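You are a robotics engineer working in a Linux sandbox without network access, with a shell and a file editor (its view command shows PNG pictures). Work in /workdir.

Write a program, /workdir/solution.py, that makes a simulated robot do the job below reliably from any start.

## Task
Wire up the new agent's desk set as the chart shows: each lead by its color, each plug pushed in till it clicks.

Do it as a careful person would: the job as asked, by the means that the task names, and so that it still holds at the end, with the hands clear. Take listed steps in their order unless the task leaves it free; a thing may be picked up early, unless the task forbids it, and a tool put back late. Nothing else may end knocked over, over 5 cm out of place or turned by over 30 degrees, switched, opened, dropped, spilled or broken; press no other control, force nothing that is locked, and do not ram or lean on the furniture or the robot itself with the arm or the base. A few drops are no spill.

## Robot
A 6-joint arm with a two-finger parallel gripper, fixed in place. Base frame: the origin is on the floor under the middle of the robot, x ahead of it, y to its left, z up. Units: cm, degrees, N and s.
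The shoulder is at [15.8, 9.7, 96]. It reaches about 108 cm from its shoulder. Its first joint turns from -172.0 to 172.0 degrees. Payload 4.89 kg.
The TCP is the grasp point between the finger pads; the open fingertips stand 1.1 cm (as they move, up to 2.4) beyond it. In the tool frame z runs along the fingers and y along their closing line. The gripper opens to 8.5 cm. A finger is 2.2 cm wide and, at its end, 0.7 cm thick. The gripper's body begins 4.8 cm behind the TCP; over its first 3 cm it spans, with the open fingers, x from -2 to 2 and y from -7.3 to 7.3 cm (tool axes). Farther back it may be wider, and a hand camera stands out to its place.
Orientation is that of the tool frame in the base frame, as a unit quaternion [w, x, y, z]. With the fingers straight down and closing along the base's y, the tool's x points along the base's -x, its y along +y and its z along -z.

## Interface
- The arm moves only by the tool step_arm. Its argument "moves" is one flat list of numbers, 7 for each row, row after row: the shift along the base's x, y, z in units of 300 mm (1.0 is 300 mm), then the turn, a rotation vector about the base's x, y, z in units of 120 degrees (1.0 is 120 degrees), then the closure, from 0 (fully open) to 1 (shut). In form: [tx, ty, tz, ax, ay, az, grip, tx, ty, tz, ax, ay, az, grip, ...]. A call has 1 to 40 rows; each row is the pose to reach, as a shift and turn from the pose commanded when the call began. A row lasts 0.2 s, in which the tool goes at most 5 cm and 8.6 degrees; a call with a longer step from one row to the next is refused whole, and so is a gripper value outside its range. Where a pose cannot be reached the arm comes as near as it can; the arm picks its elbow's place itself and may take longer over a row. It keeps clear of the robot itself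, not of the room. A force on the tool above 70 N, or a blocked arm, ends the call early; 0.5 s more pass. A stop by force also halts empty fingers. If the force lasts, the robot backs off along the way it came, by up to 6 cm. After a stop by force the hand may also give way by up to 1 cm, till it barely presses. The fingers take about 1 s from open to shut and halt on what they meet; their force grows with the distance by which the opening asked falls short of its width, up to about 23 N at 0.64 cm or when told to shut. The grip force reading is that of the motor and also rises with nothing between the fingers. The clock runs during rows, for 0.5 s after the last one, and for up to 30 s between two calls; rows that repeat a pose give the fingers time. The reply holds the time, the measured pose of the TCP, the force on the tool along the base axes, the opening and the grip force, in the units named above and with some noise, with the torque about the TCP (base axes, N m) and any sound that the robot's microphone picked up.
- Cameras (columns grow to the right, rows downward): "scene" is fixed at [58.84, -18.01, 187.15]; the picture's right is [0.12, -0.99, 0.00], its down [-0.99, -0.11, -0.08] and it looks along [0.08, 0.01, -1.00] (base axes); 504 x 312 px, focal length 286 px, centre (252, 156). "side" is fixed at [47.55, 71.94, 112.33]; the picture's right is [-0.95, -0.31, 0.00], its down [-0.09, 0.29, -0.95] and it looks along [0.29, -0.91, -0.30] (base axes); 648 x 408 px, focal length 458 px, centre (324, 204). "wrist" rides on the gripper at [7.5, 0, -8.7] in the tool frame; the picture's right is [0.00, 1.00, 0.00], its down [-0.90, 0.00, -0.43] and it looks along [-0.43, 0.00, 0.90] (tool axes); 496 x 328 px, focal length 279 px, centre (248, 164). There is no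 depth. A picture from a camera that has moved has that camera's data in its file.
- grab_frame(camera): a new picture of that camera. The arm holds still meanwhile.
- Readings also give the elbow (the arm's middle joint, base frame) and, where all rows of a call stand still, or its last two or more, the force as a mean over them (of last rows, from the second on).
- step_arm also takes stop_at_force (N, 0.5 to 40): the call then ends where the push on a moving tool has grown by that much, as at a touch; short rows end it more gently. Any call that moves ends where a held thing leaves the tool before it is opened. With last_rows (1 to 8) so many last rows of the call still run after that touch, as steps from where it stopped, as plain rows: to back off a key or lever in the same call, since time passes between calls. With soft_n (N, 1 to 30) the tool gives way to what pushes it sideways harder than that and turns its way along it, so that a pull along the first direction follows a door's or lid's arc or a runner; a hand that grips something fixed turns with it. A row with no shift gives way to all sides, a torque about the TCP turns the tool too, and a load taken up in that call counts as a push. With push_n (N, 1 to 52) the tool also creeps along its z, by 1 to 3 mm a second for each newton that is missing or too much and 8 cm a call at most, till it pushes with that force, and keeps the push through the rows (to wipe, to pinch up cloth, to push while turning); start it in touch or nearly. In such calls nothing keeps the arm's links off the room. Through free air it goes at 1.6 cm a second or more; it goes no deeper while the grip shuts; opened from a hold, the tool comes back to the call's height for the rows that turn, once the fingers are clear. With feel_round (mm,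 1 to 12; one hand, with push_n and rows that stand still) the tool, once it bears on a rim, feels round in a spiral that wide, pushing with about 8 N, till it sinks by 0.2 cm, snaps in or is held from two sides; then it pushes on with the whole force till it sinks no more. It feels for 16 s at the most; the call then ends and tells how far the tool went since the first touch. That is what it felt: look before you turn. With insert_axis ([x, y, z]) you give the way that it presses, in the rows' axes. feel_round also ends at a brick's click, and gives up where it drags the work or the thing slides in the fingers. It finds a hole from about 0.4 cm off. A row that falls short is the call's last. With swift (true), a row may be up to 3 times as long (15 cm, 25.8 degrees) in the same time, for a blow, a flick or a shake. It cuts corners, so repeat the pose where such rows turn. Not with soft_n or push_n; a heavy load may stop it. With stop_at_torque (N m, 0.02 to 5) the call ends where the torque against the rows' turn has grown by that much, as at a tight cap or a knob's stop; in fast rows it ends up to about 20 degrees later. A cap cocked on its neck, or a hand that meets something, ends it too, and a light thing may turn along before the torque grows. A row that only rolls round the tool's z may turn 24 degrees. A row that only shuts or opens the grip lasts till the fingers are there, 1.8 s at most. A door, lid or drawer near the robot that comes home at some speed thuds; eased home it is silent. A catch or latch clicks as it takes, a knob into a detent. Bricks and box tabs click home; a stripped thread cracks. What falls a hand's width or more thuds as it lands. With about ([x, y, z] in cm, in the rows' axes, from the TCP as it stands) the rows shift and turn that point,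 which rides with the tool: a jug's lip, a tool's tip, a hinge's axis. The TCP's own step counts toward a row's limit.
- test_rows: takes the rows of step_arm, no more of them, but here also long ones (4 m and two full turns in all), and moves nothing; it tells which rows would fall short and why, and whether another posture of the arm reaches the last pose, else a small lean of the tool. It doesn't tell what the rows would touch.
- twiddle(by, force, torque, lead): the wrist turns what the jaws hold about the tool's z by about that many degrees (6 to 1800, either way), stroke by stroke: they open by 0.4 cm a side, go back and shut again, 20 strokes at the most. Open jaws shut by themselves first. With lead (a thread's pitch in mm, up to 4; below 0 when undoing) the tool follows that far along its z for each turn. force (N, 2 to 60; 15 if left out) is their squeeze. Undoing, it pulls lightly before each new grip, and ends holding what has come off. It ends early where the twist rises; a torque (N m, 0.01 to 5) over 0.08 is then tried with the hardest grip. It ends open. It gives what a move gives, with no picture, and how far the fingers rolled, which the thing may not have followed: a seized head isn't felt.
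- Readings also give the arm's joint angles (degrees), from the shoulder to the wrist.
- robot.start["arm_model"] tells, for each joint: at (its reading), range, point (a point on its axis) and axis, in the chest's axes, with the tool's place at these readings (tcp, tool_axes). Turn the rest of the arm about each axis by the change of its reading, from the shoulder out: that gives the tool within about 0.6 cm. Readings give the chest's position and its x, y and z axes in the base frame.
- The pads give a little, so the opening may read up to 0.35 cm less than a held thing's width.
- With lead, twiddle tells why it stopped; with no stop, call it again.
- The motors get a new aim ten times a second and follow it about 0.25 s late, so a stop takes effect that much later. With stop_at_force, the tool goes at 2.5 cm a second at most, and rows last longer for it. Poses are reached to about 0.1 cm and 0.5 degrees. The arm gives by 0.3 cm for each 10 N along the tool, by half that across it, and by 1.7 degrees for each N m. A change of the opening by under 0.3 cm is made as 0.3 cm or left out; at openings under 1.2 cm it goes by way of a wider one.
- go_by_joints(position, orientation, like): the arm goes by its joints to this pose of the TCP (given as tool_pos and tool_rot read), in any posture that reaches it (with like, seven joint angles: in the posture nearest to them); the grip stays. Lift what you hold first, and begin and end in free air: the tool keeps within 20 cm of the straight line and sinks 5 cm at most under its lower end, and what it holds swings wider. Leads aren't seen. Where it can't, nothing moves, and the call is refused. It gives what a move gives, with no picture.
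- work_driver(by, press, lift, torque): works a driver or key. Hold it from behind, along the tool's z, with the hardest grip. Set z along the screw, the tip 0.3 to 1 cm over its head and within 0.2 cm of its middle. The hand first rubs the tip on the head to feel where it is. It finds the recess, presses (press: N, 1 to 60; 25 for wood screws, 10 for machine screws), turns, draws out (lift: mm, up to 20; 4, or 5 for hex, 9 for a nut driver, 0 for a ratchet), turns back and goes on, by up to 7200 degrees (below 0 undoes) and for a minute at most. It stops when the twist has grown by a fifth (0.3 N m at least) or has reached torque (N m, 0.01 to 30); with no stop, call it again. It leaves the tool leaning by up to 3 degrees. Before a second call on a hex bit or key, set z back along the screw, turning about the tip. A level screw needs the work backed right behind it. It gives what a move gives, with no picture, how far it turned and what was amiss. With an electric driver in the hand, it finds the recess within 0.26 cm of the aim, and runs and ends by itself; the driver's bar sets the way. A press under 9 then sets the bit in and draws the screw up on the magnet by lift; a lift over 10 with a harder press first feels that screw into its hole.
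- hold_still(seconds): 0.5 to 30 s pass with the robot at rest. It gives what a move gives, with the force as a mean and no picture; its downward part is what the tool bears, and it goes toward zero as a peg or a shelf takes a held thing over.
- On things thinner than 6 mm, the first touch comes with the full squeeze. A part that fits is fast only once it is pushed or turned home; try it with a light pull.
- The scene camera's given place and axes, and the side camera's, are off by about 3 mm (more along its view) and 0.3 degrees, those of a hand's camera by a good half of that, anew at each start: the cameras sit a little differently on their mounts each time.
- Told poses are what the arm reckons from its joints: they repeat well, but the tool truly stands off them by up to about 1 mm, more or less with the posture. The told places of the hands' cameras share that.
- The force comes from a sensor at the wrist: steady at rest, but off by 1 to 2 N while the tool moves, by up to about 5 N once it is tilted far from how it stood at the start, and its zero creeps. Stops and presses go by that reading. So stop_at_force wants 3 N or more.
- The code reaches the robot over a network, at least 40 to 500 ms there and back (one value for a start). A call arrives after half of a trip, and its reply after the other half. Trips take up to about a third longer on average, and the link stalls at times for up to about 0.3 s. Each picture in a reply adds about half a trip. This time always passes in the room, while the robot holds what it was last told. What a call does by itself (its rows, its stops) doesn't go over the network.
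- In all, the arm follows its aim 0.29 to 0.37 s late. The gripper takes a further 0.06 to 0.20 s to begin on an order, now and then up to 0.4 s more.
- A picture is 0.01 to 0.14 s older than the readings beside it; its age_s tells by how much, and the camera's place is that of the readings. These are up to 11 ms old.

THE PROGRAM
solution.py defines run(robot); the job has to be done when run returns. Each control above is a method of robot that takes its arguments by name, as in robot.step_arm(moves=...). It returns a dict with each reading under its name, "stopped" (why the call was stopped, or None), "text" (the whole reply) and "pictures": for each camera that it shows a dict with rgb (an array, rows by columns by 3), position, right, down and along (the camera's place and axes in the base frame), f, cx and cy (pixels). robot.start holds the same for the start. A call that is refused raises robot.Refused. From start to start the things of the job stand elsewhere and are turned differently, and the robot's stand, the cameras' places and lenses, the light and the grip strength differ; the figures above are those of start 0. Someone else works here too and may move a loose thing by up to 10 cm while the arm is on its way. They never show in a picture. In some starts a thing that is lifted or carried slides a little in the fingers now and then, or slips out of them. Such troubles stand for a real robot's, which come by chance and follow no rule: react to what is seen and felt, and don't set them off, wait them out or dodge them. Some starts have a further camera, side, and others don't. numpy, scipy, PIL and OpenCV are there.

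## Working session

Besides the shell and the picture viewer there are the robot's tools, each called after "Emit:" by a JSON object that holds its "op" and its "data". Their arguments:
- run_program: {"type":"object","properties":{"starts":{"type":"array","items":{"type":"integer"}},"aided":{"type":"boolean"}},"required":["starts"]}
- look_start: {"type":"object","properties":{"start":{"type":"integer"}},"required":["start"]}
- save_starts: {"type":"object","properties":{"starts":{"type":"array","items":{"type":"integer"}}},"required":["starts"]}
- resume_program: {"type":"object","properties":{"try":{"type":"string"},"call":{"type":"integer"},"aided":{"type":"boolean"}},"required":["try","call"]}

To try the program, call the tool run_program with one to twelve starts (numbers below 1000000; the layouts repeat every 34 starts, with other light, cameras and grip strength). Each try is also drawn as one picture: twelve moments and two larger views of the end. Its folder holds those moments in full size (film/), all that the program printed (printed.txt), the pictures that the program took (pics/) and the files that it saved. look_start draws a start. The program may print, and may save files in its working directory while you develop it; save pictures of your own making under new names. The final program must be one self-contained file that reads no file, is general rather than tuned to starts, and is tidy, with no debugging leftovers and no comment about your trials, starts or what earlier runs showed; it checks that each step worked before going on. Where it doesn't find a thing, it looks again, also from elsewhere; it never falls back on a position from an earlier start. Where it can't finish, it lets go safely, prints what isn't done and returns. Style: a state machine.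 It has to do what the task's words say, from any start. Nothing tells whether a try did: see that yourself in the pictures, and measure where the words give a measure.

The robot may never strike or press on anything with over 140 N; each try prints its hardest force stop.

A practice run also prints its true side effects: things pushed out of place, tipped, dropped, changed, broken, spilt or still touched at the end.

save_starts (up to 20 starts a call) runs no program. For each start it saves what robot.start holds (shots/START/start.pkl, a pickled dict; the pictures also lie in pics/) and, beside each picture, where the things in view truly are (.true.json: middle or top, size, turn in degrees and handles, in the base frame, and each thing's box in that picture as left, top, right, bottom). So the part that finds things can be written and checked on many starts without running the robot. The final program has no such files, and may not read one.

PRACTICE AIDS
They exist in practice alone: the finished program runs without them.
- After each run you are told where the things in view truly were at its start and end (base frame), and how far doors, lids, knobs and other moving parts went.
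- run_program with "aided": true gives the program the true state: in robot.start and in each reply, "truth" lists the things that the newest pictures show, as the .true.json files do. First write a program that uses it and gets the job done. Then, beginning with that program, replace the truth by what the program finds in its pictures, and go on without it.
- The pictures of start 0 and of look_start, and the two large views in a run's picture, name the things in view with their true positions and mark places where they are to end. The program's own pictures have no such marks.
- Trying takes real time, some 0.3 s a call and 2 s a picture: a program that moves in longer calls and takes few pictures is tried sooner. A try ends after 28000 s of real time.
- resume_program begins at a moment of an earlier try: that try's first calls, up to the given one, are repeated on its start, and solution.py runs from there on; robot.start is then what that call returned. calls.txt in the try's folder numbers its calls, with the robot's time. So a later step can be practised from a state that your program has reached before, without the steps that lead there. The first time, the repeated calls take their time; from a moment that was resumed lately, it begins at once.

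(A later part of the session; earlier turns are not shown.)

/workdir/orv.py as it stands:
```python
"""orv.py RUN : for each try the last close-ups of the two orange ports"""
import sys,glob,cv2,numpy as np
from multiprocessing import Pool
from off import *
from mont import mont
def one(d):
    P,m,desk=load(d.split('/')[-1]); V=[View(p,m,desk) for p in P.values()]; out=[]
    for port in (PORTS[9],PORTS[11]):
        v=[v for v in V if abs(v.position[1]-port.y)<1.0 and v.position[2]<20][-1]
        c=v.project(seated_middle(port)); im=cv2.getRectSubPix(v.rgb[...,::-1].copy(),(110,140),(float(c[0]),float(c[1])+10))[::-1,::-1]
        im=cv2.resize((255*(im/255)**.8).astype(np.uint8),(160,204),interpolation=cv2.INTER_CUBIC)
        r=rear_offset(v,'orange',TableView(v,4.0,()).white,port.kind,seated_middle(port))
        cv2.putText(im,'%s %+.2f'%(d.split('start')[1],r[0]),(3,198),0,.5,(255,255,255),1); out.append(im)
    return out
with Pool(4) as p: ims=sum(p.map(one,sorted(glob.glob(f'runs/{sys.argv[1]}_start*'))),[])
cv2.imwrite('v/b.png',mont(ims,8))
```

View /workdir/v/a.png

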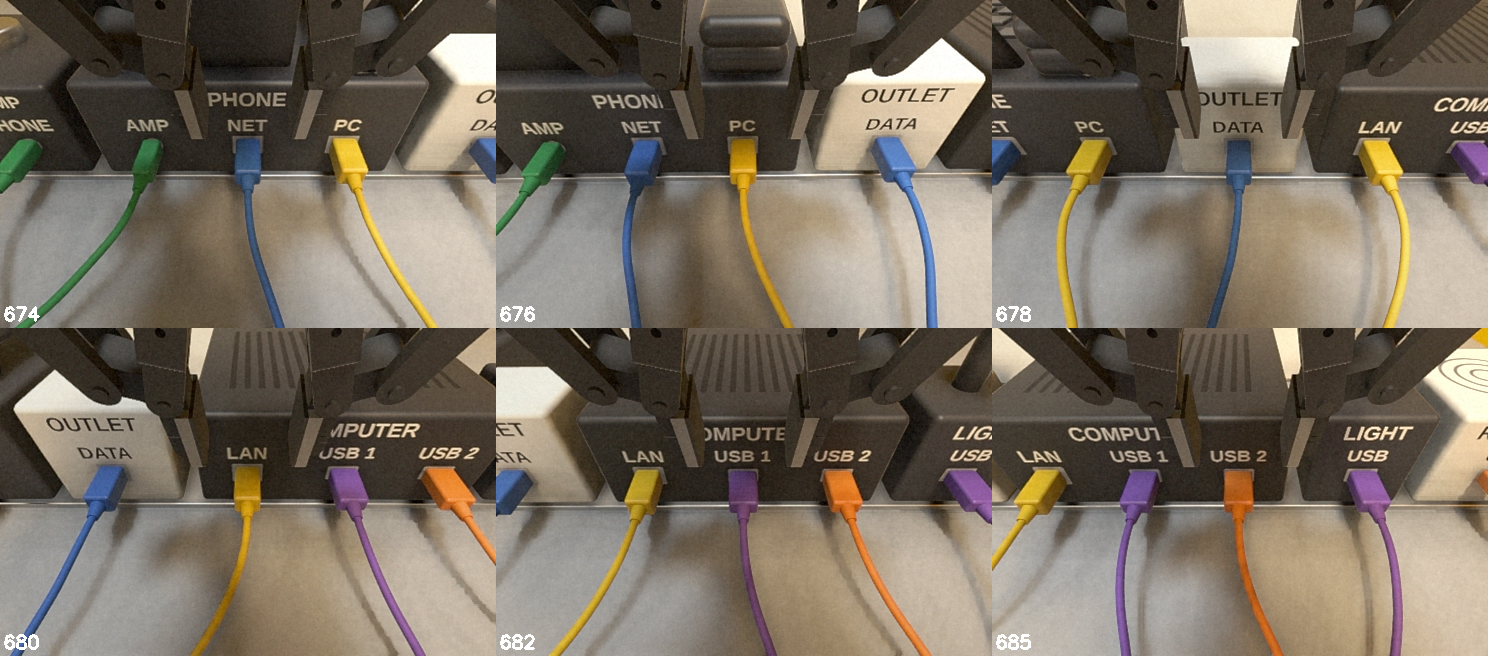

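Emit:
{"op": "run_program", "data": {"starts": [225594,323958,82356,920832,699902,341987,938689,831420,680938,66935,247853,737148]}}

```text
start 225594: the program ran to its end; ended at 785 s after 482 calls; force stops 0; side effects: none; picture: runs/067_start225594/film.png
truly, at the start (base frame, cm): red lead middle [60.3, -11.9, 74.3]; red plug middle [70.6, -5.2, 74.5], turned -72.0 degrees; red plug middle [71.1, -11.6, 74.5], turned -66.0 degrees; green lead middle [56.5, 12.0, 74.3]; green plug middle [67.9, 9.9, 74.5], turned -115.0 degrees; green plug middle [65.3, 4.5, 74.5], turned -115.0 degrees; blue lead middle [55.9, -29.8, 74.3]; blue plug middle [65.7, -23.7, 74.6], turned -73.0 degrees; blue plug middle [67.4, -29.4, 74.6], turned -73.0 degrees; yellow lead middle [57.6, -19.0, 74.4]; yellow plug middle [66.0, -10.5, 74.6], turned -58.0 degrees; yellow plug middle [68.5, -16.2, 74.6], turned -59.0 degrees; purple lead middle [58.5, -60.7, 74.3]; purple plug middle [67.1, -53.2, 74.5], turned -64.0 degrees; purple plug middle [69.7, -58.6, 74.5], turned -64.0 degrees; orange lead middle [55.5, -47.9, 74.3]
truly, at the end (base frame, cm): red lead middle [64.3, 12.7, 75.8]; red plug middle [75.3, 16.5, 77.3], turned -90.0 degrees; red plug middle [75.3, 8.7, 77.3], turned -90.0 degrees; green lead middle [64.3, -0.5, 75.8]; green plug middle [75.3, 3.3, 77.3], turned -90.0 degrees; green plug middle [75.3, -4.5, 77.3], turned -90.0 degrees; blue lead middle [64.7, -17.9, 75.7]; blue plug middle [75.3, -10.5, 77.3], turned -90.0 degrees; blue plug middle [75.3, -25.5, 77.2], turned -90.0 degrees; yellow lead middle [65.0, -25.1, 75.7]; yellow plug middle [75.3, -16.5, 77.4], turned -90.0 degrees; yellow plug middle [75.3, -34.0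, 77.3], turned -90.0 degrees; purple lead middle [64.6, -46.9, 75.7]; purple plug middle [75.1, -40.0, 77.3], turned -90.0 degrees; purple plug middle [75.1, -53.8, 77.3], turned -90.0 degrees; orange lead middle [64.8, -54.2, 75.8]
All twelve plugs have clicked home.

start 323958: the program ran to its end; ended at 828 s after 532 calls; force stops 0; side effects: none; picture: runs/067_start323958/film.png
truly, at the start (base frame, cm): red lead middle [49.4, -7.7, 74.3]; red plug middle [60.3, -3.7, 74.5], turned -85.0 degrees; red plug middle [60.9, -9.7, 74.5], turned -85.0 degrees; green lead middle [46.6, 7.3, 74.3]; green plug middle [57.7, 11.0, 74.5], turned -87.0 degrees; green plug middle [58.0, 5.0, 74.5], turned -87.0 degrees; blue lead middle [51.0, -32.2, 74.3]; blue plug middle [62.6, -31.9, 74.6], turned -102.0 degrees; blue plug middle [61.1, -37.8, 74.6], turned -107.0 degrees; yellow lead middle [53.6, -24.4, 74.3]; yellow plug middle [64.8, -20.9, 74.6], turned -85.0 degrees; yellow plug middle [64.7, -26.8, 74.6], turned -89.0 degrees; purple lead middle [53.0, -62.6, 74.3]; purple plug middle [64.2, -64.7, 74.5], turned -116.0 degrees; purple plug middle [61.5, -70.1, 74.5], turned -116.0 degrees; orange lead middle [49.3, -46.3, 74.3]
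truly, at the end (base frame, cm): red lead middle [59.3, 7.4, 75.8]; red plug middle [70.4, 11.5, 77.3], turned -90.0 degrees; red plug middle [70.4, 3.7, 77.3], turned -90.0 degrees; green lead middle [59.4, -6.0, 75.7]; green plug middle [70.3, -1.7, 77.3], turned -90.0 degrees; green plug middle [70.3, -9.5, 77.3], turned -90.0 degrees; blue lead middle [59.7, -22.9, 75.7]; blue plug middle [70.3, -15.5, 77.3], turned -90.0 degrees; blue plug middle [70.3, -30.5, 77.3], turned -90.0 degrees; yellow lead middle [60.0, -30.4, 75.8]; yellow plug middle [70.3, -21.5, 77.3], turned -90.0 degrees; yellow plug middle [70.3, -39.0, 77.3], turned -90.0 degrees; purple lead middle [59.6, -51.9, 75.7]; purple plug middle [70.1, -45.1, 77.3], turned -90.0 degrees; purple plug middle [70.1, -58.8, 77.3], turned -90.0 degrees; orange lead middle [59.8, -59.1, 75.8]
The plug in the headset amp PHONE port is not surely home; pressing it again.
All twelve plugs have clicked home.

start 82356: the program ran to its end; ended at 809 s after 459 calls; force stops 0; side effects: none; picture: runs/067_start82356/film.png
truly, at the start (base frame, cm): red lead middle [50.4, -10.1, 74.3]; red plug middle [61.5, -13.4, 74.5], turned -122.0 degrees; red plug middle [58.4, -18.5, 74.5], turned -122.0 degrees; green lead middle [53.1, 6.3, 74.3]; green plug middle [64.6, 8.1, 74.5], turned -96.0 degrees; green plug middle [64.0, 2.2, 74.5], turned -96.0 degrees; blue lead middle [54.4, -31.5, 74.4]; blue plug middle [65.4, -35.1, 74.6], turned -124.0 degrees; blue plug middle [62.2, -40.2, 74.6], turned -123.0 degrees; yellow lead middle [55.3, -23.7, 74.3]; yellow plug middle [67.1, -22.3, 74.6], turned -95.0 degrees; yellow plug middle [65.6, -27.7, 74.6], turned -97.0 degrees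; purple lead middle [57.3, -67.4, 74.3]; purple plug middle [68.5, -65.2, 74.5], turned -94.0 degrees; purple plug middle [68.0, -71.2, 74.5], turned -94.0 degrees; orange lead middle [53.0, -44.3, 74.3]
truly, at the end (base frame, cm): red lead middle [59.3, 2.7, 75.8]; red plug middle [70.3, 6.5, 77.3], turned -90.0 degrees; red plug middle [70.3, -1.3, 77.3], turned -90.0 degrees; green lead middle [59.6, -8.6, 75.8]; green plug middle [70.3, -6.7, 77.3], turned -90.0 degrees; green plug middle [70.3, -14.5, 77.3], turned -90.0 degrees; blue lead middle [59.7, -27.9, 75.8]; blue plug middle [70.3, -20.5, 77.3], turned -90.0 degrees; blue plug middle [70.3, -35.5, 77.3], turned -90.0 degrees; yellow lead middle [60.0, -35.3, 75.7]; yellow plug middle [70.3, -26.5, 77.3], turned -90.0 degrees; yellow plug middle [70.3, -44.0, 77.3], turned -90.0 degrees; purple lead middle [59.6, -56.9, 75.7]; purple plug middle [70.1, -50.0, 77.3], turned -90.0 degrees; purple plug middle [70.1, -63.8, 77.3], turned -90.0 degrees; orange lead middle [59.8, -64.1, 75.8]
All twelve plugs have clicked home.

start 920832: the program ran to its end; ended at 921 s after 494 calls; force stops 0; side effects: none; picture: runs/067_start920832/film.png
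truly, at the start (base frame, cm): red lead middle [59.3, 0.5, 74.3]; red plug middle [68.8, 7.2, 74.5], turned -69.0 degrees; red plug middle [70.8, 1.6, 74.5], turned -70.0 degrees; green lead middle [57.9, 29.3, 74.3]; green plug middle [69.3, 27.3, 74.5], turned -115.0 degrees; green plug middle [66.8, 21.9, 74.5], turned -115.0 degrees; blue lead middle [51.7, -19.8, 74.3]; blue plug middle [62.1, -14.6, 74.6], turned -79.0 degrees; blue plug middle [63.2, -20.5, 74.6], turned -79.0 degrees; yellow lead middle [56.4, -5.3, 74.5]; yellow plug middle [68.5, -4.7, 74.6], turned -99.0 degrees; yellow plug middle [66.0, -10.4, 74.6], turned -98.0 degrees; purple lead middle [59.3, -55.6, 74.3]; purple plug middle [66.8, -47.1, 74.5], turned -57.0 degrees; purple plug middle [70.1, -52.1, 74.5], turned -57.0 degrees; orange lead middle [56.4, -41.5, 74.3]
truly, at the end (base frame, cm): red lead middle [64.3, 22.6, 75.8]; red plug middle [75.3, 26.5, 77.3], turned -90.0 degrees; red plug middle [75.3, 18.7, 77.3], turned -90.0 degrees; green lead middle [64.3, 9.3, 75.8]; green plug middle [75.3, 13.3, 77.3], turned -90.0 degrees; green plug middle [75.3, 5.5, 77.3], turned -90.0 degrees; blue lead middle [64.7, -7.9, 75.8]; blue plug middle [75.3, -0.5, 77.3], turned -90.0 degrees; blue plug middle [75.3, -15.5, 77.3], turned -90.0 degrees; yellow lead middle [65.0, -15.2, 75.7]; yellow plug middle [75.3, -6.5, 77.3], turned -90.0 degrees; yellow plug middle [75.3, -24.0, 77.3], turned -90.0 degrees; purple lead middle [64.6, -37.0, 75.7]; purple plug middle [75.1, -30.0, 77.3], turned -90.0 degrees; purple plug middle [75.1, -43.8, 77.3], turned -90.0 degrees; orange lead middle [64.8, -44.2, 75.9]
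All twelve plugs have clicked home.

start 699902: the program ran to its end; ended at 789 s after 491 calls; force stops 0; side effects: none; picture: runs/067_start699902/film.png
truly, at the start (base frame, cm): red lead middle [55.3, -11.7, 74.3]; red plug middle [66.0, -7.5, 74.5], turned -83.0 degrees; red plug middle [66.7, -13.4, 74.5], turned -83.0 degrees; green lead middle [45.8, 2.9, 74.3]; green plug middle [57.1, 0.3, 74.5], turned -118.0 degrees; green plug middle [54.3, -5.0, 74.5], turned -118.0 degrees; blue lead middle [55.0, -42.1, 74.3]; blue plug middle [65.5, -37.4, 74.6], turned -81.0 degrees; blue plug middle [66.5, -43.3, 74.6], turned -81.0 degrees; yellow lead middle [56.4, -26.9, 74.3]; yellow plug middle [64.8, -18.9, 74.6], turned -62.0 degrees; yellow plug middle [67.6, -24.2, 74.6], turned -62.0 degrees; purple lead middle [55.9, -67.0, 74.3]; purple plug middle [67.3, -66.3, 74.5], turned -102.0 degrees; purple plug middle [66.0, -72.2, 74.5], turned -102.0 degrees; orange lead middle [53.1, -52.0, 74.3]
truly, at the end (base frame, cm): red lead middle [59.3, 2.5, 75.8]; red plug middle [70.4, 6.5, 77.3], turned -90.0 degrees; red plug middle [70.3, -1.3, 77.3], turned -90.0 degrees; green lead middle [59.6, -12.1, 75.7]; green plug middle [70.3, -6.7, 77.3], turned -90.0 degrees; green plug middle [70.3, -14.5, 77.3], turned -90.0 degrees; blue lead middle [59.7, -28.0, 75.8]; blue plug middle [70.3, -20.6, 77.3], turned -90.0 degrees; blue plug middle [70.3, -35.6, 77.3], turned -90.0 degrees; yellow lead middle [60.0, -35.3, 75.7]; yellow plug middle [70.3, -26.6, 77.3], turned -90.0 degrees; yellow plug middle [70.3, -44.1, 77.3], turned -90.0 degrees; purple lead middle [59.6, -56.9, 75.8]; purple plug middle [70.1, -50.0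, 77.3], turned -90.0 degrees; purple plug middle [70.1, -63.8, 77.3], turned -90.0 degrees; orange lead middle [59.8, -64.2, 75.8]
All twelve plugs have clicked home.

start 341987: the program ran to its end; ended at 817 s after 457 calls; force stops 0; side effects: none; picture: runs/067_start341987/film.png
truly, at the start (base frame, cm): red lead middle [61.7, 1.3, 74.3]; red plug middle [73.7, 1.8, 74.5], turned -130.0 degrees; red plug middle [69.9, -2.8, 74.5], turned -130.0 degrees; green lead middle [54.5, 6.4, 74.3]; green plug middle [65.3, 10.7, 74.5], turned -83.0 degrees; green plug middle [66.0, 4.8, 74.5], turned -83.0 degrees; blue lead middle [52.3, -41.1, 74.3]; blue plug middle [61.2, -33.7, 74.6], turned -66.0 degrees; blue plug middle [63.7, -39.2, 74.6], turned -66.0 degrees; yellow lead middle [53.0, -19.3, 74.3]; yellow plug middle [64.6, -19.3, 74.6], turned -105.0 degrees; yellow plug middle [63.0, -25.1, 74.6], turned -105.0 degrees; purple lead middle [61.7, -56.7, 74.3]; purple plug middle [73.4, -55.2, 74.5], turned -121.0 degrees; purple plug middle [70.4, -60.4, 74.5], turned -121.0 degrees; orange lead middle [54.6, -52.4, 74.3]
truly, at the end (base frame, cm): red lead middle [65.9, 3.3, 75.8]; red plug middle [75.3, 11.5, 77.3], turned -90.0 degrees; red plug middle [75.3, 3.7, 77.3], turned -90.0 degrees; green lead middle [64.5, -6.1, 75.8]; green plug middle [75.3, -1.7, 77.3], turned -90.0 degrees; green plug middle [75.3, -9.5, 77.3], turned -90.0 degrees; blue lead middle [64.7, -23.0, 75.7]; blue plug middle [75.3, -15.5, 77.3], turned -90.0 degrees; blue plug middle [75.3, -30.5, 77.3], turned -90.0 degrees; yellow lead middle [64.9, -30.3, 75.8]; yellow plug middle [75.3, -21.5, 77.3], turned -90.0 degrees; yellow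 plug middle [75.3, -39.0, 77.3], turned -90.0 degrees; purple lead middle [65.1, -54.3, 75.8]; purple plug middle [75.1, -45.1, 77.3], turned -90.0 degrees; purple plug middle [75.1, -58.9, 77.3], turned -90.0 degrees; orange lead middle [64.8, -59.2, 75.9]
All twelve plugs have clicked home.

start 938689: the program ran to its end; ended at 777 s after 486 calls; force stops 0; side effects: none; picture: runs/067_start938689/film.png
truly, at the start (base frame, cm): red lead middle [51.2, -14.1, 74.3]; red plug middle [61.3, -8.4, 74.5], turned -76.0 degrees; red plug middle [62.8, -14.2, 74.5], turned -76.0 degrees; green lead middle [61.5, 2.2, 74.3]; green plug middle [72.9, 4.5, 74.5], turned -93.0 degrees; green plug middle [72.5, -1.5, 74.5], turned -93.0 degrees; blue lead middle [56.2, -31.6, 74.3]; blue plug middle [67.6, -29.3, 74.6], turned -93.0 degrees; blue plug middle [67.2, -35.3, 74.6], turned -93.0 degrees; yellow lead middle [61.5, -19.7, 74.3]; yellow plug middle [72.1, -15.1, 74.6], turned -82.0 degrees; yellow plug middle [73.0, -21.0, 74.6], turned -82.0 degrees; purple lead middle [56.5, -69.7, 74.3]; purple plug middle [63.5, -60.7, 74.5], turned -53.0 degrees; purple plug middle [67.1, -65.5, 74.5], turned -53.0 degrees; orange lead middle [56.7, -45.7, 74.3]
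truly, at the end (base frame, cm): red lead middle [64.3, 7.7, 75.8]; red plug middle [75.3, 11.5, 77.3], turned -90.0 degrees; red plug middle [75.3, 3.7, 77.3], turned -90.0 degrees; green lead middle [64.3, -5.6, 75.8]; green plug middle [75.3, -1.7, 77.3], turned -90.0 degrees; green plug middle [75.3, -9.5, 77.3], turned -90.0 degrees; blue lead middle [64.7, -22.9, 75.8]; blue plug middle [75.3, -15.5, 77.3], turned -90.0 degrees; blue plug middle [75.3, -30.5, 77.3], turned -90.0 degrees; yellow lead middle [65.0, -30.3, 75.7]; yellow plug middle [75.3, -21.5, 77.3], turned -90.0 degrees; yellow plug middle [75.3, -39.0, 77.3], turned -90.0 degrees; purple lead middle [64.6, -51.8, 75.8]; purple plug middle [75.1, -45.0, 77.3], turned -90.0 degrees; purple plug middle [75.1, -58.8, 77.3], turned -90.0 degrees; orange lead middle [64.8, -59.0, 75.7]
All twelve plugs have clicked home.

start 831420: the program ran to its end; ended at 791 s after 457 calls; force stops 0; side effects: none; picture: runs/067_start831420/film.png
truly, at the start (base frame, cm): red lead middle [62.3, 7.8, 74.3]; red plug middle [73.3, 11.4, 74.5], turned -87.0 degrees; red plug middle [73.6, 5.4, 74.5], turned -87.0 degrees; green lead middle [59.8, 19.8, 74.3]; green plug middle [68.4, 27.6, 74.5], turned -63.0 degrees; green plug middle [71.2, 22.3, 74.5], turned -63.0 degrees; blue lead middle [56.9, -19.9, 74.4]; blue plug middle [67.7, -15.8, 74.6], turned -84.0 degrees; blue plug middle [68.3, -21.7, 74.7], turned -85.0 degrees; yellow lead middle [67.1, -23.4, 74.3]; yellow plug middle [75.7, -15.6, 74.6], turned -63.0 degrees; yellow plug middle [78.4, -21.0, 74.6], turned -63.0 degrees; purple lead middle [53.8, -37.6, 74.3]; purple plug middle [64.8, -40.2, 74.5],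 turned -119.0 degrees; purple plug middle [61.9, -45.5, 74.5], turned -119.0 degrees; orange lead middle [66.1, -38.2, 74.3]
truly, at the end (base frame, cm): red lead middle [69.3, 22.7, 75.8]; red plug middle [80.4, 26.5, 77.3], turned -90.0 degrees; red plug middle [80.3, 18.7, 77.3], turned -90.0 degrees; green lead middle [69.3, 9.3, 75.8]; green plug middle [80.3, 13.3, 77.3], turned -90.0 degrees; green plug middle [80.3, 5.5, 77.3], turned -90.0 degrees; blue lead middle [69.7, -8.0, 75.6]; blue plug middle [80.3, -0.5, 77.3], turned -90.0 degrees; blue plug middle [80.3, -15.5, 77.2], turned -90.0 degrees; yellow lead middle [69.9, -15.2, 75.8]; yellow plug middle [80.3, -6.5, 77.3], turned -90.0 degrees; yellow plug middle [80.3, -24.0, 77.3], turned -90.0 degrees; purple lead middle [70.4, -39.8, 75.9]; purple plug middle [80.1, -30.0, 77.3], turned -89.0 degrees; purple plug middle [80.1, -43.8, 77.3], turned -90.0 degrees; orange lead middle [70.0, -42.9, 75.9]
The plug in the outlet DATA port is not surely home; pressing it again.
All twelve plugs have clicked home.

start 680938: the program ran to its end; ended at 825 s after 521 calls; force stops 0; side effects: none; picture: runs/067_start680938/film.png
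truly, at the start (base frame, cm): red lead middle [52.9, -17.2, 74.3]; red plug middle [63.6, -12.7, 74.5], turned -82.0 degrees; red plug middle [64.4, -18.6, 74.5], turned -82.0 degrees; green lead middle [54.6, 13.8, 74.3]; green plug middle [65.7, 10.5, 74.5], turned -121.0 degrees; green plug middle [62.6, 5.4, 74.5], turned -121.0 degrees; blue lead middle [44.9, -40.3, 74.3]; blue plug middle [55.4, -35.6, 74.6], turned -81.0 degrees; blue plug middle [56.4, -41.6, 74.6], turned -81.0 degrees; yellow lead middle [56.0, -31.7, 74.3]; yellow plug middle [66.7, -28.1, 74.6], turned -82.0 degrees; yellow plug middle [67.5, -34.1, 74.6], turned -82.0 degrees; purple lead middle [43.7, -56.5, 74.3]; purple plug middle [54.8, -53.9, 74.5], turned -92.0 degrees; purple plug middle [54.5, -59.9, 74.5], turned -92.0 degrees; orange lead middle [55.9, -56.5, 74.4]
truly, at the end (base frame, cm): red lead middle [59.3, 2.7, 75.8]; red plug middle [70.3, 6.5, 77.3], turned -90.0 degrees; red plug middle [70.3, -1.3, 77.3], turned -90.0 degrees; green lead middle [59.3, -10.7, 75.8]; green plug middle [70.3, -6.7, 77.3], turned -90.0 degrees; green plug middle [70.3, -14.5, 77.3], turned -90.0 degrees; blue lead middle [59.7, -27.9, 75.8]; blue plug middle [70.3, -20.5, 77.3], turned -90.0 degrees; blue plug middle [70.3, -35.5, 77.3], turned -90.0 degrees; yellow lead middle [60.0, -34.9, 75.7]; yellow plug middle [70.3, -26.5, 77.3], turned -90.0 degrees; yellow plug middle [70.3, -44.0, 77.3], turned -90.0 degrees; purple lead middle [59.6, -56.9, 75.7]; purple plug middle [70.1, -50.0, 77.3], turned -90.0 degrees; purple plug middle [70.1, -63.8, 77.3], turned -90.0 degrees; orange lead middle [60.9, -61.2, 75.7]
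All twelve plugs have clicked home.

start 66935: the program ran to its end; ended at 683 s after 432 calls; force stops 0; side effects: none; picture: runs/067_start66935/film.png
truly, at the start (base frame, cm): red lead middle [65.9, -12.2, 74.3]; red plug middle [77.3, -10.0, 74.5], turned -94.0 degrees; red plug middle [76.9, -16.0, 74.5], turned -94.0 degrees; green lead middle [57.1, 0.6, 74.3]; green plug middle [68.6, 0.2, 74.5], turned -107.0 degrees; green plug middle [66.9, -5.6, 74.5], turned -107.0 degrees; blue lead middle [65.6, -42.2, 74.3]; blue plug middle [74.4, -34.8, 74.6], turned -65.0 degrees; blue plug middle [77.0, -40.2, 74.6], turned -65.0 degrees; yellow lead middle [65.0, -29.6, 74.3]; yellow plug middle [74.7, -23.3, 74.6], turned -72.0 degrees; yellow plug middle [76.5, -29.0, 74.6], turned -72.0 degrees; purple lead middle [52.7, -53.7, 74.3]; purple plug middle [64.1, -54.6, 74.5], turned -110.0 degrees; purple plug middle [62.0, -60.2, 74.5], turned -110.0 degrees; orange lead middle [61.8, -52.3, 74.3]
truly, at the end (base frame, cm): red lead middle [69.3, 2.6, 75.8]; red plug middle [80.3, 6.5, 77.3], turned -90.0 degrees; red plug middle [80.4, -1.3, 77.3], turned -90.0 degrees; green lead middle [69.6, -12.1, 75.7]; green plug middle [80.3, -6.7, 77.3], turned -90.0 degrees; green plug middle [80.3, -14.5, 77.3], turned -90.0 degrees; blue lead middle [69.7, -28.0, 75.7]; blue plug middle [80.3, -20.5, 77.3], turned -90.0 degrees; blue plug middle [80.3, -35.5, 77.3], turned -90.0 degrees; yellow lead middle [69.9, -35.3, 75.8]; yellow plug middle [80.3, -26.5, 77.3], turned -90.0 degrees; yellow plug middle [80.3, -44.0, 77.3], turned -90.0 degrees; purple lead middle [69.6, -56.9, 75.8]; purple plug middle [80.1, -50.0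, 77.3], turned -90.0 degrees; purple plug middle [80.1, -63.8, 77.3], turned -90.0 degrees; orange lead middle [69.9, -64.3, 75.6]
All twelve plugs have clicked home.

start 247853: the program ran to its end; ended at 718 s after 460 calls; force stops 0; side effects: none; picture: runs/067_start247853/film.png
truly, at the start (base frame, cm): red lead middle [53.8, 8.9, 74.3]; red plug middle [65.0, 11.8, 74.5], turned -91.0 degrees; red plug middle [64.9, 5.8, 74.5], turned -91.0 degrees; green lead middle [51.6, 26.2, 74.3]; green plug middle [63.2, 27.2, 74.5], turned -100.0 degrees; green plug middle [62.1, 21.3, 74.5], turned -100.0 degrees; blue lead middle [59.9, -16.2, 74.5]; blue plug middle [71.2, -13.6, 74.6], turned -91.0 degrees; blue plug middle [70.9, -19.6, 74.7], turned -91.0 degrees; yellow lead middle [54.9, 0.3, 74.3]; yellow plug middle [66.4, -1.0, 74.6], turned -112.0 degrees; yellow plug middle [64.2, -6.6, 74.6], turned -112.0 degrees; purple lead middle [54.7, -48.2, 74.3]; purple plug middle [63.8, -41.5, 74.5], turned -69.0 degrees; purple plug middle [66.0, -47.1, 74.5], turned -69.0 degrees; orange lead middle [60.4, -22.7, 74.3]
truly, at the end (base frame, cm): red lead middle [64.3, 22.6, 75.8]; red plug middle [75.4, 26.5, 77.3], turned -90.0 degrees; red plug middle [75.4, 18.7, 77.3], turned -90.0 degrees; green lead middle [64.3, 9.3, 75.8]; green plug middle [75.3, 13.3, 77.3], turned -90.0 degrees; green plug middle [75.3, 5.5, 77.3], turned -90.0 degrees; blue lead middle [64.7, -7.9, 75.7]; blue plug middle [75.3, -0.5, 77.3], turned -90.0 degrees; blue plug middle [75.3, -15.5, 77.3], turned -90.0 degrees; yellow lead middle [64.9, -15.3, 75.7]; yellow plug middle [75.3, -6.6, 77.2], turned -90.0 degrees; yellow plug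 middle [75.3, -24.0, 77.3], turned -90.0 degrees; purple lead middle [64.6, -36.8, 75.8]; purple plug middle [75.1, -30.0, 77.3], turned -90.0 degrees; purple plug middle [75.1, -43.8, 77.3], turned -90.0 degrees; orange lead middle [64.8, -44.1, 75.7]
All twelve plugs have clicked home.

start 737148: the program ran to its end; ended at 704 s after 419 calls; force stops 0; side effects: none; picture: runs/067_start737148/film.png
truly, at the start (base frame, cm): red lead middle [66.6, 0.5, 74.3]; red plug middle [78.1, -1.1, 74.5], turned -113.0 degrees; red plug middle [75.8, -6.6, 74.5], turned -113.0 degrees; green lead middle [63.6, 23.8, 74.3]; green plug middle [74.4, 19.5, 74.5], turned -127.0 degrees; green plug middle [70.8, 14.7, 74.5], turned -127.0 degrees; blue lead middle [65.8, -27.5, 74.3]; blue plug middle [76.9, -30.7, 74.6], turned -121.0 degrees; blue plug middle [73.8, -35.8, 74.6], turned -121.0 degrees; yellow lead middle [60.3, -15.2, 74.3]; yellow plug middle [71.4, -18.1, 74.6], turned -120.0 degrees; yellow plug middle [68.5, -23.3, 74.6], turned -120.0 degrees; purple lead middle [57.4, -65.0, 74.3]; purple plug middle [65.9, -57.4, 74.5], turned -64.0 degrees; purple plug middle [68.6, -62.8, 74.5], turned -64.0 degrees; orange lead middle [51.4, -44.5, 74.2]
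truly, at the end (base frame, cm): red lead middle [69.3, 12.5, 75.8]; red plug middle [80.3, 16.5, 77.3], turned -90.0 degrees; red plug middle [80.3, 8.7, 77.3], turned -90.0 degrees; green lead middle [69.3, -0.7, 75.8]; green plug middle [80.3, 3.3, 77.3], turned -90.0 degrees; green plug middle [80.3, -4.5, 77.3], turned -90.0 degrees; blue lead middle [69.7, -17.9, 75.7]; blue plug middle [80.3, -10.5, 77.3], turned -90.0 degrees; blue plug middle [80.3, -25.5, 77.3], turned -90.0 degrees; yellow lead middle [70.0, -25.3, 75.8]; yellow plug middle [80.3, -16.5, 77.3], turned -90.0 degrees; yellow plug middle [80.3, -34.0, 77.3], turned -90.0 degrees; purple lead middle [69.6, -46.8, 75.8]; purple plug middle [80.1, -40.0, 77.3], turned -90.0 degrees; purple plug middle [80.1, -53.8, 77.3], turned -90.0 degrees; orange lead middle [69.8, -54.1, 75.9]
All twelve plugs have clicked home.
```

```bash
cd /workdir && cmp solution.py final_066.py && python orv.py 067; sed -n 1,420p src/e_job.py
```

```text
# ---------------------------------------------------------------- the job

Sighting = namedtuple("Sighting", "plug table")

FIRST_LOOKS = [Pose(44.0, -20.0, 110.0, 0.0, 28.0), Pose(36.0, -28.0, 114.0, -8.0, 28.0),
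               Pose(44.0, -5.0, 114.0, -10.0, 25.0), Pose(44.0, -35.0, 114.0, 10.0, 25.0),
               Pose(44.0, 10.0, 114.0, 15.0, 25.0)]
CHART_LOOKS = [Pose(-22.0, 0.0, 32.0, 0.0, 52.0), Pose(-16.0, -5.0, 30.0, 0.0, 52.0),
               Pose(-20.0, 12.0, 32.0, -10.0, 50.0), Pose(-20.0, -15.0, 32.0, 10.0, 50.0),
               Pose(-28.0, 0.0, 36.0, 0.0, 48.0)]
PORT_LOOKS = [Pose(-10.0, y, 11.0, 0.0, 27.0) for y in (37.0, 22.0, 4.0, -14.0, -30.0)]
TABLE_LOOKS = [Pose(-19.0, y, 24.0) for y in (30.0, 2.0, -26.0)]
FURTHER_LOOKS = [Pose(-14.0, y, 16.0, yaw, 12.0)
                 for y, yaw in ((42.0, -25.0), (16.0, 25.0), (-12.0, -25.0), (-34.0, -15.0))]
EDGE_LOOKS = [Pose(-29.0, y, 24.0) for y in (-26.0, 2.0, 30.0)]
PARKED = Pose(-24.0, 0.0, 30.0)
PORT_OFFSETS = [(0.0, 0.0), (0.0, -0.2), (0.0, 0.2), (0.18, 0.0), (-0.18, 0.0), (0.0, -0.4), (0.0, 0.4), (0.0, -0.6),
                (0.0, -0.8), (0.0, 0.6)]
LOOK_OPENING, ARM_STIFFNESS, SLIGHT_TILT = 4.0, 38.0, 2.5
ROLLS = (35.0, -35.0, 48.0, -48.0)  # the rolls of the hand to try on a plug that doesn't lie flat
DEEPER = 0.3  # by so much a tip goes farther in the hole than on its rim
MOST_TRIES, MOST_PULLS, MOST_REGRIPS, MOST_REFUSALS = 14, 2, 2, 3


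def best_sightings(sightings, wanted):
    """The best sighting of each plug, and no more of a colour than are wanted."""
    rated = {plug._replace(fit=plug.fit - 0.004 * abs(plug.y - table.view.position[1])): table
             for plug, table in sightings}
    plugs = distinct(rated)
    return [Sighting(plug, rated[plug]) for colour, count in wanted.items()
            for plug in [plug for plug in plugs if plug.colour == colour][:count]]


class Wiring:
    """The job as a state machine: each state is a method that returns the next one, or None at the end."""

    def __init__(self, robot):
        self.arm = Arm(robot)
        self.colours = {}  # the chart's colour for each port
        self.pitches = {}  # for each port, the least pitch of the hand at which the arm reaches it well
        self.plugged = {}  # for each port whose plug is in, how many sounds had been heard by then
        self.checked, self.snagged = set(), set()  # ports that were looked at; colours that another cord has held back
        self.tries, self.pulls = dict.fromkeys(HUES, 0), dict.fromkeys(HUES, 0)
        self.regrips = dict.fromkeys(PORTS, 0)
        self.loose, self.failed_grips, self.lead, self.hook, self.rolls = [], [], [], [], []
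        self.plug = self.port = self.table = self.grip = self.seat = None
        self.offsets, self.slide, self.free_force, self.sounds_before = [], 0.0, 0.0, 0
        self.caught, self.empty_surveys, self.refusals, self.sounds_followed, self.most_plugged = False, 0, 0, 0, 0

    def run(self):
        state = self.locate_set
        while state:
            try:
                state = state()
            except self.arm.robot.Refused as refusal:
                print(f"The robot refused a call: {refusal}")
                self.refusals += 1
                state = self.start_over if self.refusals <= MOST_REFUSALS + 1 else self.report

    # ------------------------------------------------------------ helpers

    def ports_of(self, colour):
        return [port for port in PORTS if self.colours[port] == colour]

    def open_ports(self, colour):
        return [port for port in self.ports_of(colour) if port not in self.plugged]

    def hanging_loops(self):
        return [loop_between(self.ports_of(colour)) for colour in HUES if not self.open_ports(colour)]

    def others(self, plug):
        return [other for other, _ in self.loose
                if other.colour != plug.colour or np.linalg.norm(other.place - plug.place) > 2.0]

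    def grips(self, plug, table, port):
        """The ways to take a plug, the best first; those like a failed one, or awkward at the port, come later."""
        def cost(grip):
            alike = [old for old in self.failed_grips if old.on_cord == grip.on_cord
                     and np.linalg.norm(old.pose.position - grip.pose.position) < 1.5]
            if grip.on_cord:  # drawing a plug out time and again leads nowhere
                return grip.cost + 4.0 * len(alike) + 0.3 * max(self.tries[plug.colour] - 3, 0)
            return grip.cost + 4.0 * len(alike) + 3.5 * self.awkward(grip, plug, port)

        grips = [grip._replace(cost=cost(grip)) for ways in (body_grips, cord_grips)
                 for grip in ways(plug, table, self.others(plug), self.plugged)]
        return sorted(grips, key=lambda grip: grip.cost)

    def awkward(self, grip, plug, port):
        """Whether a grip on a plug's body won't do at the port: back to front, or leaning too little to reach."""
        return abs(wrap(grip.pose.yaw - plug.yaw)) > 90.0 or grip.pose.pitch - plug.tilt < self.pitches[port] - 2.0

    def is_caught(self, ends):
        """Whether a loose lead meets a plugged-in cord that is too far from its own ports to stay hooked on."""
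        plugs = [plug for plug, _ in ends]
        middle = {colour: np.mean([port.y for port in self.ports_of(colour)]) for colour in HUES}
        far = [other for other in HUES
               if not self.open_ports(other) and abs(middle[other] - middle[plugs[0].colour]) > 23.0]
        return any(table.cords_meet(plugs, other) for _, table in ends for other in far)

    def least_pitch(self, port):
        reached = (pitch for pitch in PITCHES if self.arm.reaches(pose_at_port(port, pitch).moved(ahead=2.0)))
        return next(reached, PITCHES[-1])

    def can_seat(self, grip):
        """Whether the arm could push the chosen plug home with this grip."""
        return self.arm.reaches(seating_pose(grip.pose, self.plug, self.port).moved(ahead=0.8))

    def near_look(self, plug):
        """A pose from which the camera sees a plug and its cord from near, from behind if there is room."""
        for share in (1.0, 0.5, 0.0):
            for pitch in PITCHES:
                pose = hand_over(Frame(plug.frame.origin, share * plug.yaw), CARRYING - 0.5, pitch, 0.5)
                if hand_is_clear(pose, LOOK_OPENING, self.plugged) and self.arm.reaches(pose):
                    return pose
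        return self.within_reach(pose._replace(x=min(pose.x, -6.0)))

    def travel(self, goal, opening):
        """Go to a pose with the empty hand, by way of a height that clears the leads."""
        here = self.arm.pose
        path = [here._replace(x=min(here.x, -8.0), z=max(here.z, 10.0))] if here.z < 9.9 or here.x > -7.9 else []
        if abs(goal.yaw) > 30.0 or goal.z < 9.9:
            path.append(goal._replace(x=min(goal.x, -8.0), z=max(goal.z, 10.0)))
        return self.arm.move(*path, goal, opening=opening)

    def within_reach(self, pose):
        """A pose for looking, drawn back from the devices till the arm reaches it."""
        for back in (0.0, 3.0, 6.0, 10.0):
            nearer = pose._replace(x=pose.x - back, y=pose.y - back * np.sign(pose.y), pitch=pose.pitch + back)
            if self.arm.reaches(nearer):
                break
        return nearer

    def lower(self, pose):
        """Bring the fingers down to a pose, the last part slowly and ready to stop at a touch."""
        if self.arm.move(pose.moved(up=1.3), hold=0, stop_at_force=5.0):
            self.arm.move(pose, step=0.2, stop_at_force=4.0)

    def lower_to_table(self, pose):
        """Bring the fingertips down till they skim the table; tells whether they got there."""
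        self.lower(pose.moved(up=-0.5))
        if self.arm.pose.z - pose.z > 0.1:
            return False
        return self.arm.move(self.arm.pose.moved(up=0.12), hold=0)

    def holding(self):
        return self.grip.widths[0] < self.arm.width < self.grip.widths[1]

    def holds_rolled_plug(self):
        """Whether the fingers hold the plug alone, but across its edges or by its top and bottom."""
        kind, foreign = self.plug.kind, self.table.foreign(self.plug.colour)
        alone = self.table.share_within(foreign, self.plug.frame, (-1.4, 1.3), (-1.8, 1.8), 0.3) < 0.01
        return alone and not self.grip.on_cord and kind.height - 0.2 < self.arm.width < diagonal(kind) + 0.1

    def let_go(self):
        self.arm.set_opening(float(np.clip(self.arm.width + 0.8, self.grip.opening, FULL_OPENING)))
        self.arm.move(self.arm.pose.moved(up=CARRYING), hold=0)

    def carry_to(self, goal):
        """Back what is held out from under any cord, lift it and take it to a pose, turning it clear of the devices."""
        here = self.arm.pose
        height = self.grip.pose.z + CARRYING
        backed = here.moved(ahead=-float(np.clip(self.plug.x - REARMOST, 0.0, 2.0)), up=0.7)
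        path = [backed] if here.z < height - 4.0 and hand_is_clear(backed, 2.0, self.plugged) else [here]
        here, back = path[0], -7.0 - 4.0 * min(abs(here.yaw) / 60.0, 1.0)
        path += [here._replace(x=min(here.x, max(here.x - 1.0, back)), z=max(here.z, height - 2.0)),
                 here._replace(x=min(here.x, back), z=height), goal._replace(x=min(goal.x, -7.0), z=height)]
        self.checked.clear()
        return self.arm.move(*path, goal, stop_at_force=7.0) and self.holding()

    def clicked(self):
        """Whether the plug in hand has clicked, and not come free again since."""
        words = [sound.word for sound in self.arm.sounds[self.sounds_before:] if sound.word in ("snap", "click", "pop")]
        return bool(words) and words[-1] != "pop"

    def in_hole(self):
        """Whether the held plug's tip is in a hole, which then resists a small step aside."""
        here = self.arm.pose
        followed = self.arm.move(here.moved(left=0.55), step=0.08, stop_at_force=4.0)
        self.arm.move(here, hold=0)
        return not followed

    def push(self):
        """The force with which the hand pushes the plug now."""
        if self.arm.reading["stopped"]:
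            self.arm.rest()
        return self.free_force - self.arm.force[0]

    def popped_near(self, port, since=0):
        """Whether a plug was heard to come free near a port after its own plug went in."""
        sounds = self.arm.sounds[max(self.plugged[port], since):]
        return any(word == "pop" and abs(y - port.y) < 30.0 for word, y in sounds)

    def look_at_port(self, port):
        """How far the plug in a port stands ahead and to the left of its seat, and how well it fits there."""
        pose = pose_at_port(port, self.pitches[port])
        self.arm.move(pose.moved(ahead=-0.5, up=2.2 + pose.pitch / 10.0), opening=LOOK_OPENING)
        view = self.arm.view()
        white = TableView(view, self.arm.width, self.plugged).white
        return rear_offset(view, self.colours[port], white, port.kind, seated_middle(port))

    # ------------------------------------------------------------ states: finding the way about

    def locate_set(self):
        pictures = [self.arm.robot.start["pictures"]["wrist"]]
        for pose in FIRST_LOOKS:
            self.arm.move(pose, opening=FULL_OPENING)
            pictures.append(self.arm.picture())
            self.arm.mount = measure_mount([View(picture) for picture in pictures])
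            score, desk = find_desk_set(View(pictures[-1], self.arm.mount))
            if score > 0.5:
                self.arm.frame = desk
                return self.read_chart
        print("The desk set was not found.")
        return self.report

    def read_chart(self):
        for pose in CHART_LOOKS:
            self.arm.move(pose)
            wiring = read_chart(self.arm.view())
            if wiring:
                self.colours = dict(zip(PORTS, wiring))
                return self.sight_ports
        print("The chart could not be read.")
        return self.park

    def sight_ports(self):
        pictures = []
        for back in (0.0, 4.0):
            for pose in PORT_LOOKS:
                self.arm.move(self.within_reach(pose.moved(ahead=-back, up=back / 2)))
                pictures.append(self.arm.picture())
            desk, ports, error = refine_desk_set(pictures, self.arm.mount, self.arm.frame)
            if len(ports) >= 9 and error < 1.0:
                self.arm.frame = desk
                self.pitches = {port: self.least_pitch(port) for port in PORTS}
                return self.survey
        print("The ports could not be made out.")
        return self.park

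    def survey(self):
        wanted = {colour: len(self.open_ports(colour)) for colour in HUES}
        if not any(wanted.values()):
            return self.check_ports
        if any(self.popped_near(port, self.sounds_followed) for port in self.plugged):
            return self.follow_pop
        likely = {min(TABLE_LOOKS, key=lambda pose: abs(pose.y - plug.y)) for plug, _ in self.loose} or TABLE_LOOKS
        looks = sorted(TABLE_LOOKS, key=lambda pose: (pose not in likely, abs(pose.y - self.arm.pose.y)))
        sightings = []
        for number, pose in enumerate(looks + FURTHER_LOOKS + EDGE_LOOKS, 1):
            self.travel(self.within_reach(pose), FULL_OPENING)
            table = TableView(self.arm.view(), self.arm.width, self.plugged)
            sightings += [Sighting(plug, table) for colour in HUES for port in self.open_ports(colour)[:1]
                          for plug in table.plugs(colour, port.kind)]
            self.loose = best_sightings(sightings, wanted)
            if number >= len(likely) and sum(plug.fit > 0.55 for plug, _ in self.loose) == sum(wanted.values()):
                break
        return self.choose

    def follow_pop(self):
        """A plug was heard to come free: see which ports have lost theirs."""
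        ports = [port for port in PORTS if port in self.plugged and self.popped_near(port, self.sounds_followed)]
        self.sounds_followed = len(self.arm.sounds)
        self.travel(Pose(-8.0, ports[0].y, 10.0, 0.0, self.pitches[ports[0]]), LOOK_OPENING)
        for port in ports:
            if self.look_at_port(port)[0] > 0.6:  # deeper than a plug can go: nothing is there
                print(f"The plug has come out of the {port.name} port; looking for it.")
                del self.plugged[port]
        return self.survey

    def choose(self):
        """Finish the lead that is begun, else begin one that lies on top and whose cord will hang over few others."""
        leads = {colour: [seen for seen in self.loose if seen.plug.colour == colour] for colour in HUES}
        plugs = {colour: [plug for plug, _ in ends] for colour, ends in leads.items()}
        covered = {colour: any(crossings(*end, CORD_LENGTH / 2) for end in ends) for colour, ends in leads.items()}
        near = [colour for colour, pair in plugs.items()
                if len(pair) == 2 and np.mean([plug.x for plug in pair]) > BEHIND_LOOPS]
        hooks = {colour: hook_path(leads[colour]) if self.pulls[colour] < MOST_PULLS else [] for colour in near}
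        hanging, options = self.hanging_loops(), []
        for colour, ends in leads.items():
            if not ends or self.tries[colour] >= MOST_TRIES:
                continue
            begun = len(self.open_ports(colour)) == 1
            (plug, table), port = next_move(ends, self.open_ports(colour))
            caught = not begun and (len(ends) < 2 or colour in self.snagged or self.is_caught(ends))
            if caught:
                port = max(self.ports_of(colour), key=lambda port: abs(port.y - plug.y))
            grips = self.grips(plug, table, port)
            in_way = [other for other in near if other != colour and not (begun and covered[other])
                      and lies_in_loop(plugs[other], loop_between(self.ports_of(colour)))]
            if hooks.get(colour) and (covered[colour] or not grips or grips[0].on_cord
                                      or any(lies_in_loop(plugs[colour], loop) for loop in hanging)):
                in_way.insert(0, colour)
            to_pull = [other for other in in_way if hooks[other]]
            if not grips and not to_pull:
                continue
            cost = (grips[0].cost if grips else 0.0) + 0.02 * abs(plug.y - self.arm.pose.y)
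            cost += 0.5 * self.tries[colour] + 25.0 * max(self.tries[colour] - 3, 0)  # a stubborn lead gives way
            cost += -60.0 if begun else 20.0 * (len(ends) < 2) + covered[colour] * (5.0 if colour in to_pull else 25.0)
            cost += sum(trouble_of_pull(plugs[other], self.ports_of(other)) + 6.0 * (not hooks[other])
                        for other in in_way)
            options.append((cost, plug, port, caught, to_pull))
        if not options:
            self.empty_surveys += 1
            return self.survey if self.empty_surveys < 3 else self.check_ports
        _, self.plug, self.port, self.caught, to_pull = min(options, key=lambda option: option[0])
        if to_pull:
            self.lead, self.hook = leads[to_pull[0]], hooks[to_pull[0]]
            return self.make_room
        return self.inspect

    def make_room(self):
        """Draw a loose lead away from the devices, with the shut fingers as a hook in its loop."""
        self.pulls[self.lead[0].plug.colour] += 1
        path = [hand_over(frame, SKIMMING, 2.0) for frame in self.hook]
        while path and not self.arm.reaches(path[-1]):
            path.pop()
        if not path or not way_down_is_clear(path[0], 0.0, self.plugged):
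            return self.choose
        self.travel(path[0].moved(up=CARRYING), 0.0)
        if self.lower_to_table(path[0]):
            self.arm.move(*(pose._replace(z=self.arm.pose.z) for pose in path[1:]), stop_at_force=7.0)
        self.arm.move(self.arm.pose.moved(ahead=0.6, up=0.8), self.arm.pose.moved(ahead=0.6, up=CARRYING), hold=0)
        return self.survey

    # ------------------------------------------------------------ states: one plug

    def inspect(self):
        """Look at the chosen plug from near."""
        self.tries[self.plug.colour] += 1
        for _ in range(3):
            expected = self.plug
            self.travel(self.near_look(expected), LOOK_OPENING)
            self.table = TableView(self.arm.view(), self.arm.width, self.plugged)
            found = self.table.plugs(expected.colour, expected.kind)
            near = [plug for plug in found if np.linalg.norm(plug.place - expected.place) < 3.0]
            if not near:
                return self.survey
            self.plug = max(near, key=lambda plug: plug.fit - 0.1 * np.linalg.norm(plug.place - expected.place))
            shift, twist = np.linalg.norm(self.plug.place - expected.place), abs(wrap(self.plug.yaw - expected.yaw))
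            if shift < 1.2 and twist < 25.0:
                break
        return self.measure_tilt

    def measure_tilt(self):
        """Look at the plug from aside, as its cord may hold it tilted; the other side has to bear that out."""
        arm, behind, found = self.arm, self.arm.pose, []
        for pose in (behind.moved(left=9.0, up=1.0), behind.moved(left=-9.0, up=1.0)):
            if hand_is_clear(pose, LOOK_OPENING, self.plugged) and arm.reaches(pose):
                arm.move(behind.moved(up=1.0), pose)
                table = TableView(arm.view(), arm.width, self.plugged)
                if (seen := table.fit(self.plug)).fit > 0.6:
                    found.append(triangulate(Sighting(self.plug, self.table), Sighting(seen, table)))
                    if abs(found[-1].tilt) < SLIGHT_TILT:
                        break
        arm.move(behind, hold=0)
        plug = min(found, key=lambda plug: abs(plug.tilt), default=self.plug)
        if SLIGHT_TILT < abs(plug.tilt) < 30.0 and -0.15 < plug.lift < 1.2:
            self.plug = plug._replace(tilt=min(plug.tilt, PITCHES[-1] - self.pitches[self.port]))
        return self.plan_grip

    def plan_grip(self):
        """Pick the best grip that the arm reaches, on the table and at the port."""
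        for grip in self.grips(self.plug, self.table, self.port):
            to_lay_down = grip.on_cord or self.awkward(grip, self.plug, self.port)
            if self.arm.reaches(grip.pose) and (to_lay_down or self.can_seat(grip)):
                self.grip = grip
                return self.grasp
        return self.survey

    def grasp(self):
        grip, arm = self.grip, self.arm
        arm.move(grip.pose.moved(up=4.0), opening=grip.opening)
        if grip.on_cord:
            down = self.lower_to_table(grip.pose)
        else:
            self.lower(grip.pose)
            down = arm.pose.z - fingertip_drop(grip.pose.pitch) < HIGH_GRIP + 0.15
        self.rolls = list(ROLLS)
        return self.squeeze if down else self.give_up_grip

    def squeeze(self):
        """Shut the fingers, and tell from their opening what they hold."""
        grip, arm, height = self.grip, self.arm, self.arm.pose.z
        if not grip.on_cord and arm.opening > self.plug.kind.width:
            arm.set_opening(self.plug.kind.width - 0.2)  # lightly at first: a bad grip jams under a hard squeeze
        if grip.on_cord or arm.width < grip.widths[1]:
            arm.set_opening(0.0)
        if not self.holding():
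            return self.roll_flat if self.rolls and self.holds_rolled_plug() else self.give_up_grip
        if arm.pose.z > height + 0.15:
            return self.give_up_grip
        self.grip = grip._replace(pose=arm.pose)
        if grip.on_cord:
            return self.draw_out
        if self.awkward(grip, self.plug, self.port):
            return self.lay_down
        x, y, _ = arm.pose.moved(ahead=(self.plug.place - arm.pose[:2]) @ heading(arm.pose.yaw)[:2]).position
        lift = max(self.plug.lift, 0.2) if arm.width > self.plug.kind.width + 0.25 else self.plug.lift
        self.plug = self.plug._replace(x=x, y=y, yaw=arm.pose.yaw, lift=lift)
        return self.unthread if self.caught else self.carry

    def roll_flat(self):
        """A twisted cord rolls its plug: take that anew with the hand rolled alike, and press it flat on the table."""
        print(f"The {self.plug.colour} plug doesn't lie flat; taking it aslant.")
        arm, opening = self.arm, diagonal(self.plug.kind) + 0.5
        flat = self.grip.pose._replace(z=LOW_GRIP + fingertip_drop(self.grip.pose.pitch))
        rolled = rolled_over_table(flat, self.rolls.pop(0), opening)
        if not hand_is_clear(rolled, opening, self.plugged) or not arm.reaches(rolled):
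            return self.squeeze
        if arm.move(flat.moved(up=2.0), rolled.moved(up=1.0), rolled, stop_at_force=10.0):
            arm.set_opening(opening)
            arm.set_opening(self.plug.kind.width - 0.3)
        arm.move(arm.pose.moved(up=1.0), flat.moved(up=2.0), stop_at_force=10.0)
        unloaded = arm.force[2]
        for _ in range(3):
            if arm.pose.z > flat.z + 0.06:
                arm.move(flat, step=0.2, stop_at_force=20.0)
        arm.move(arm.pose.moved(up=max(arm.force[2] - unloaded, 0.0) / ARM_STIFFNESS))
```

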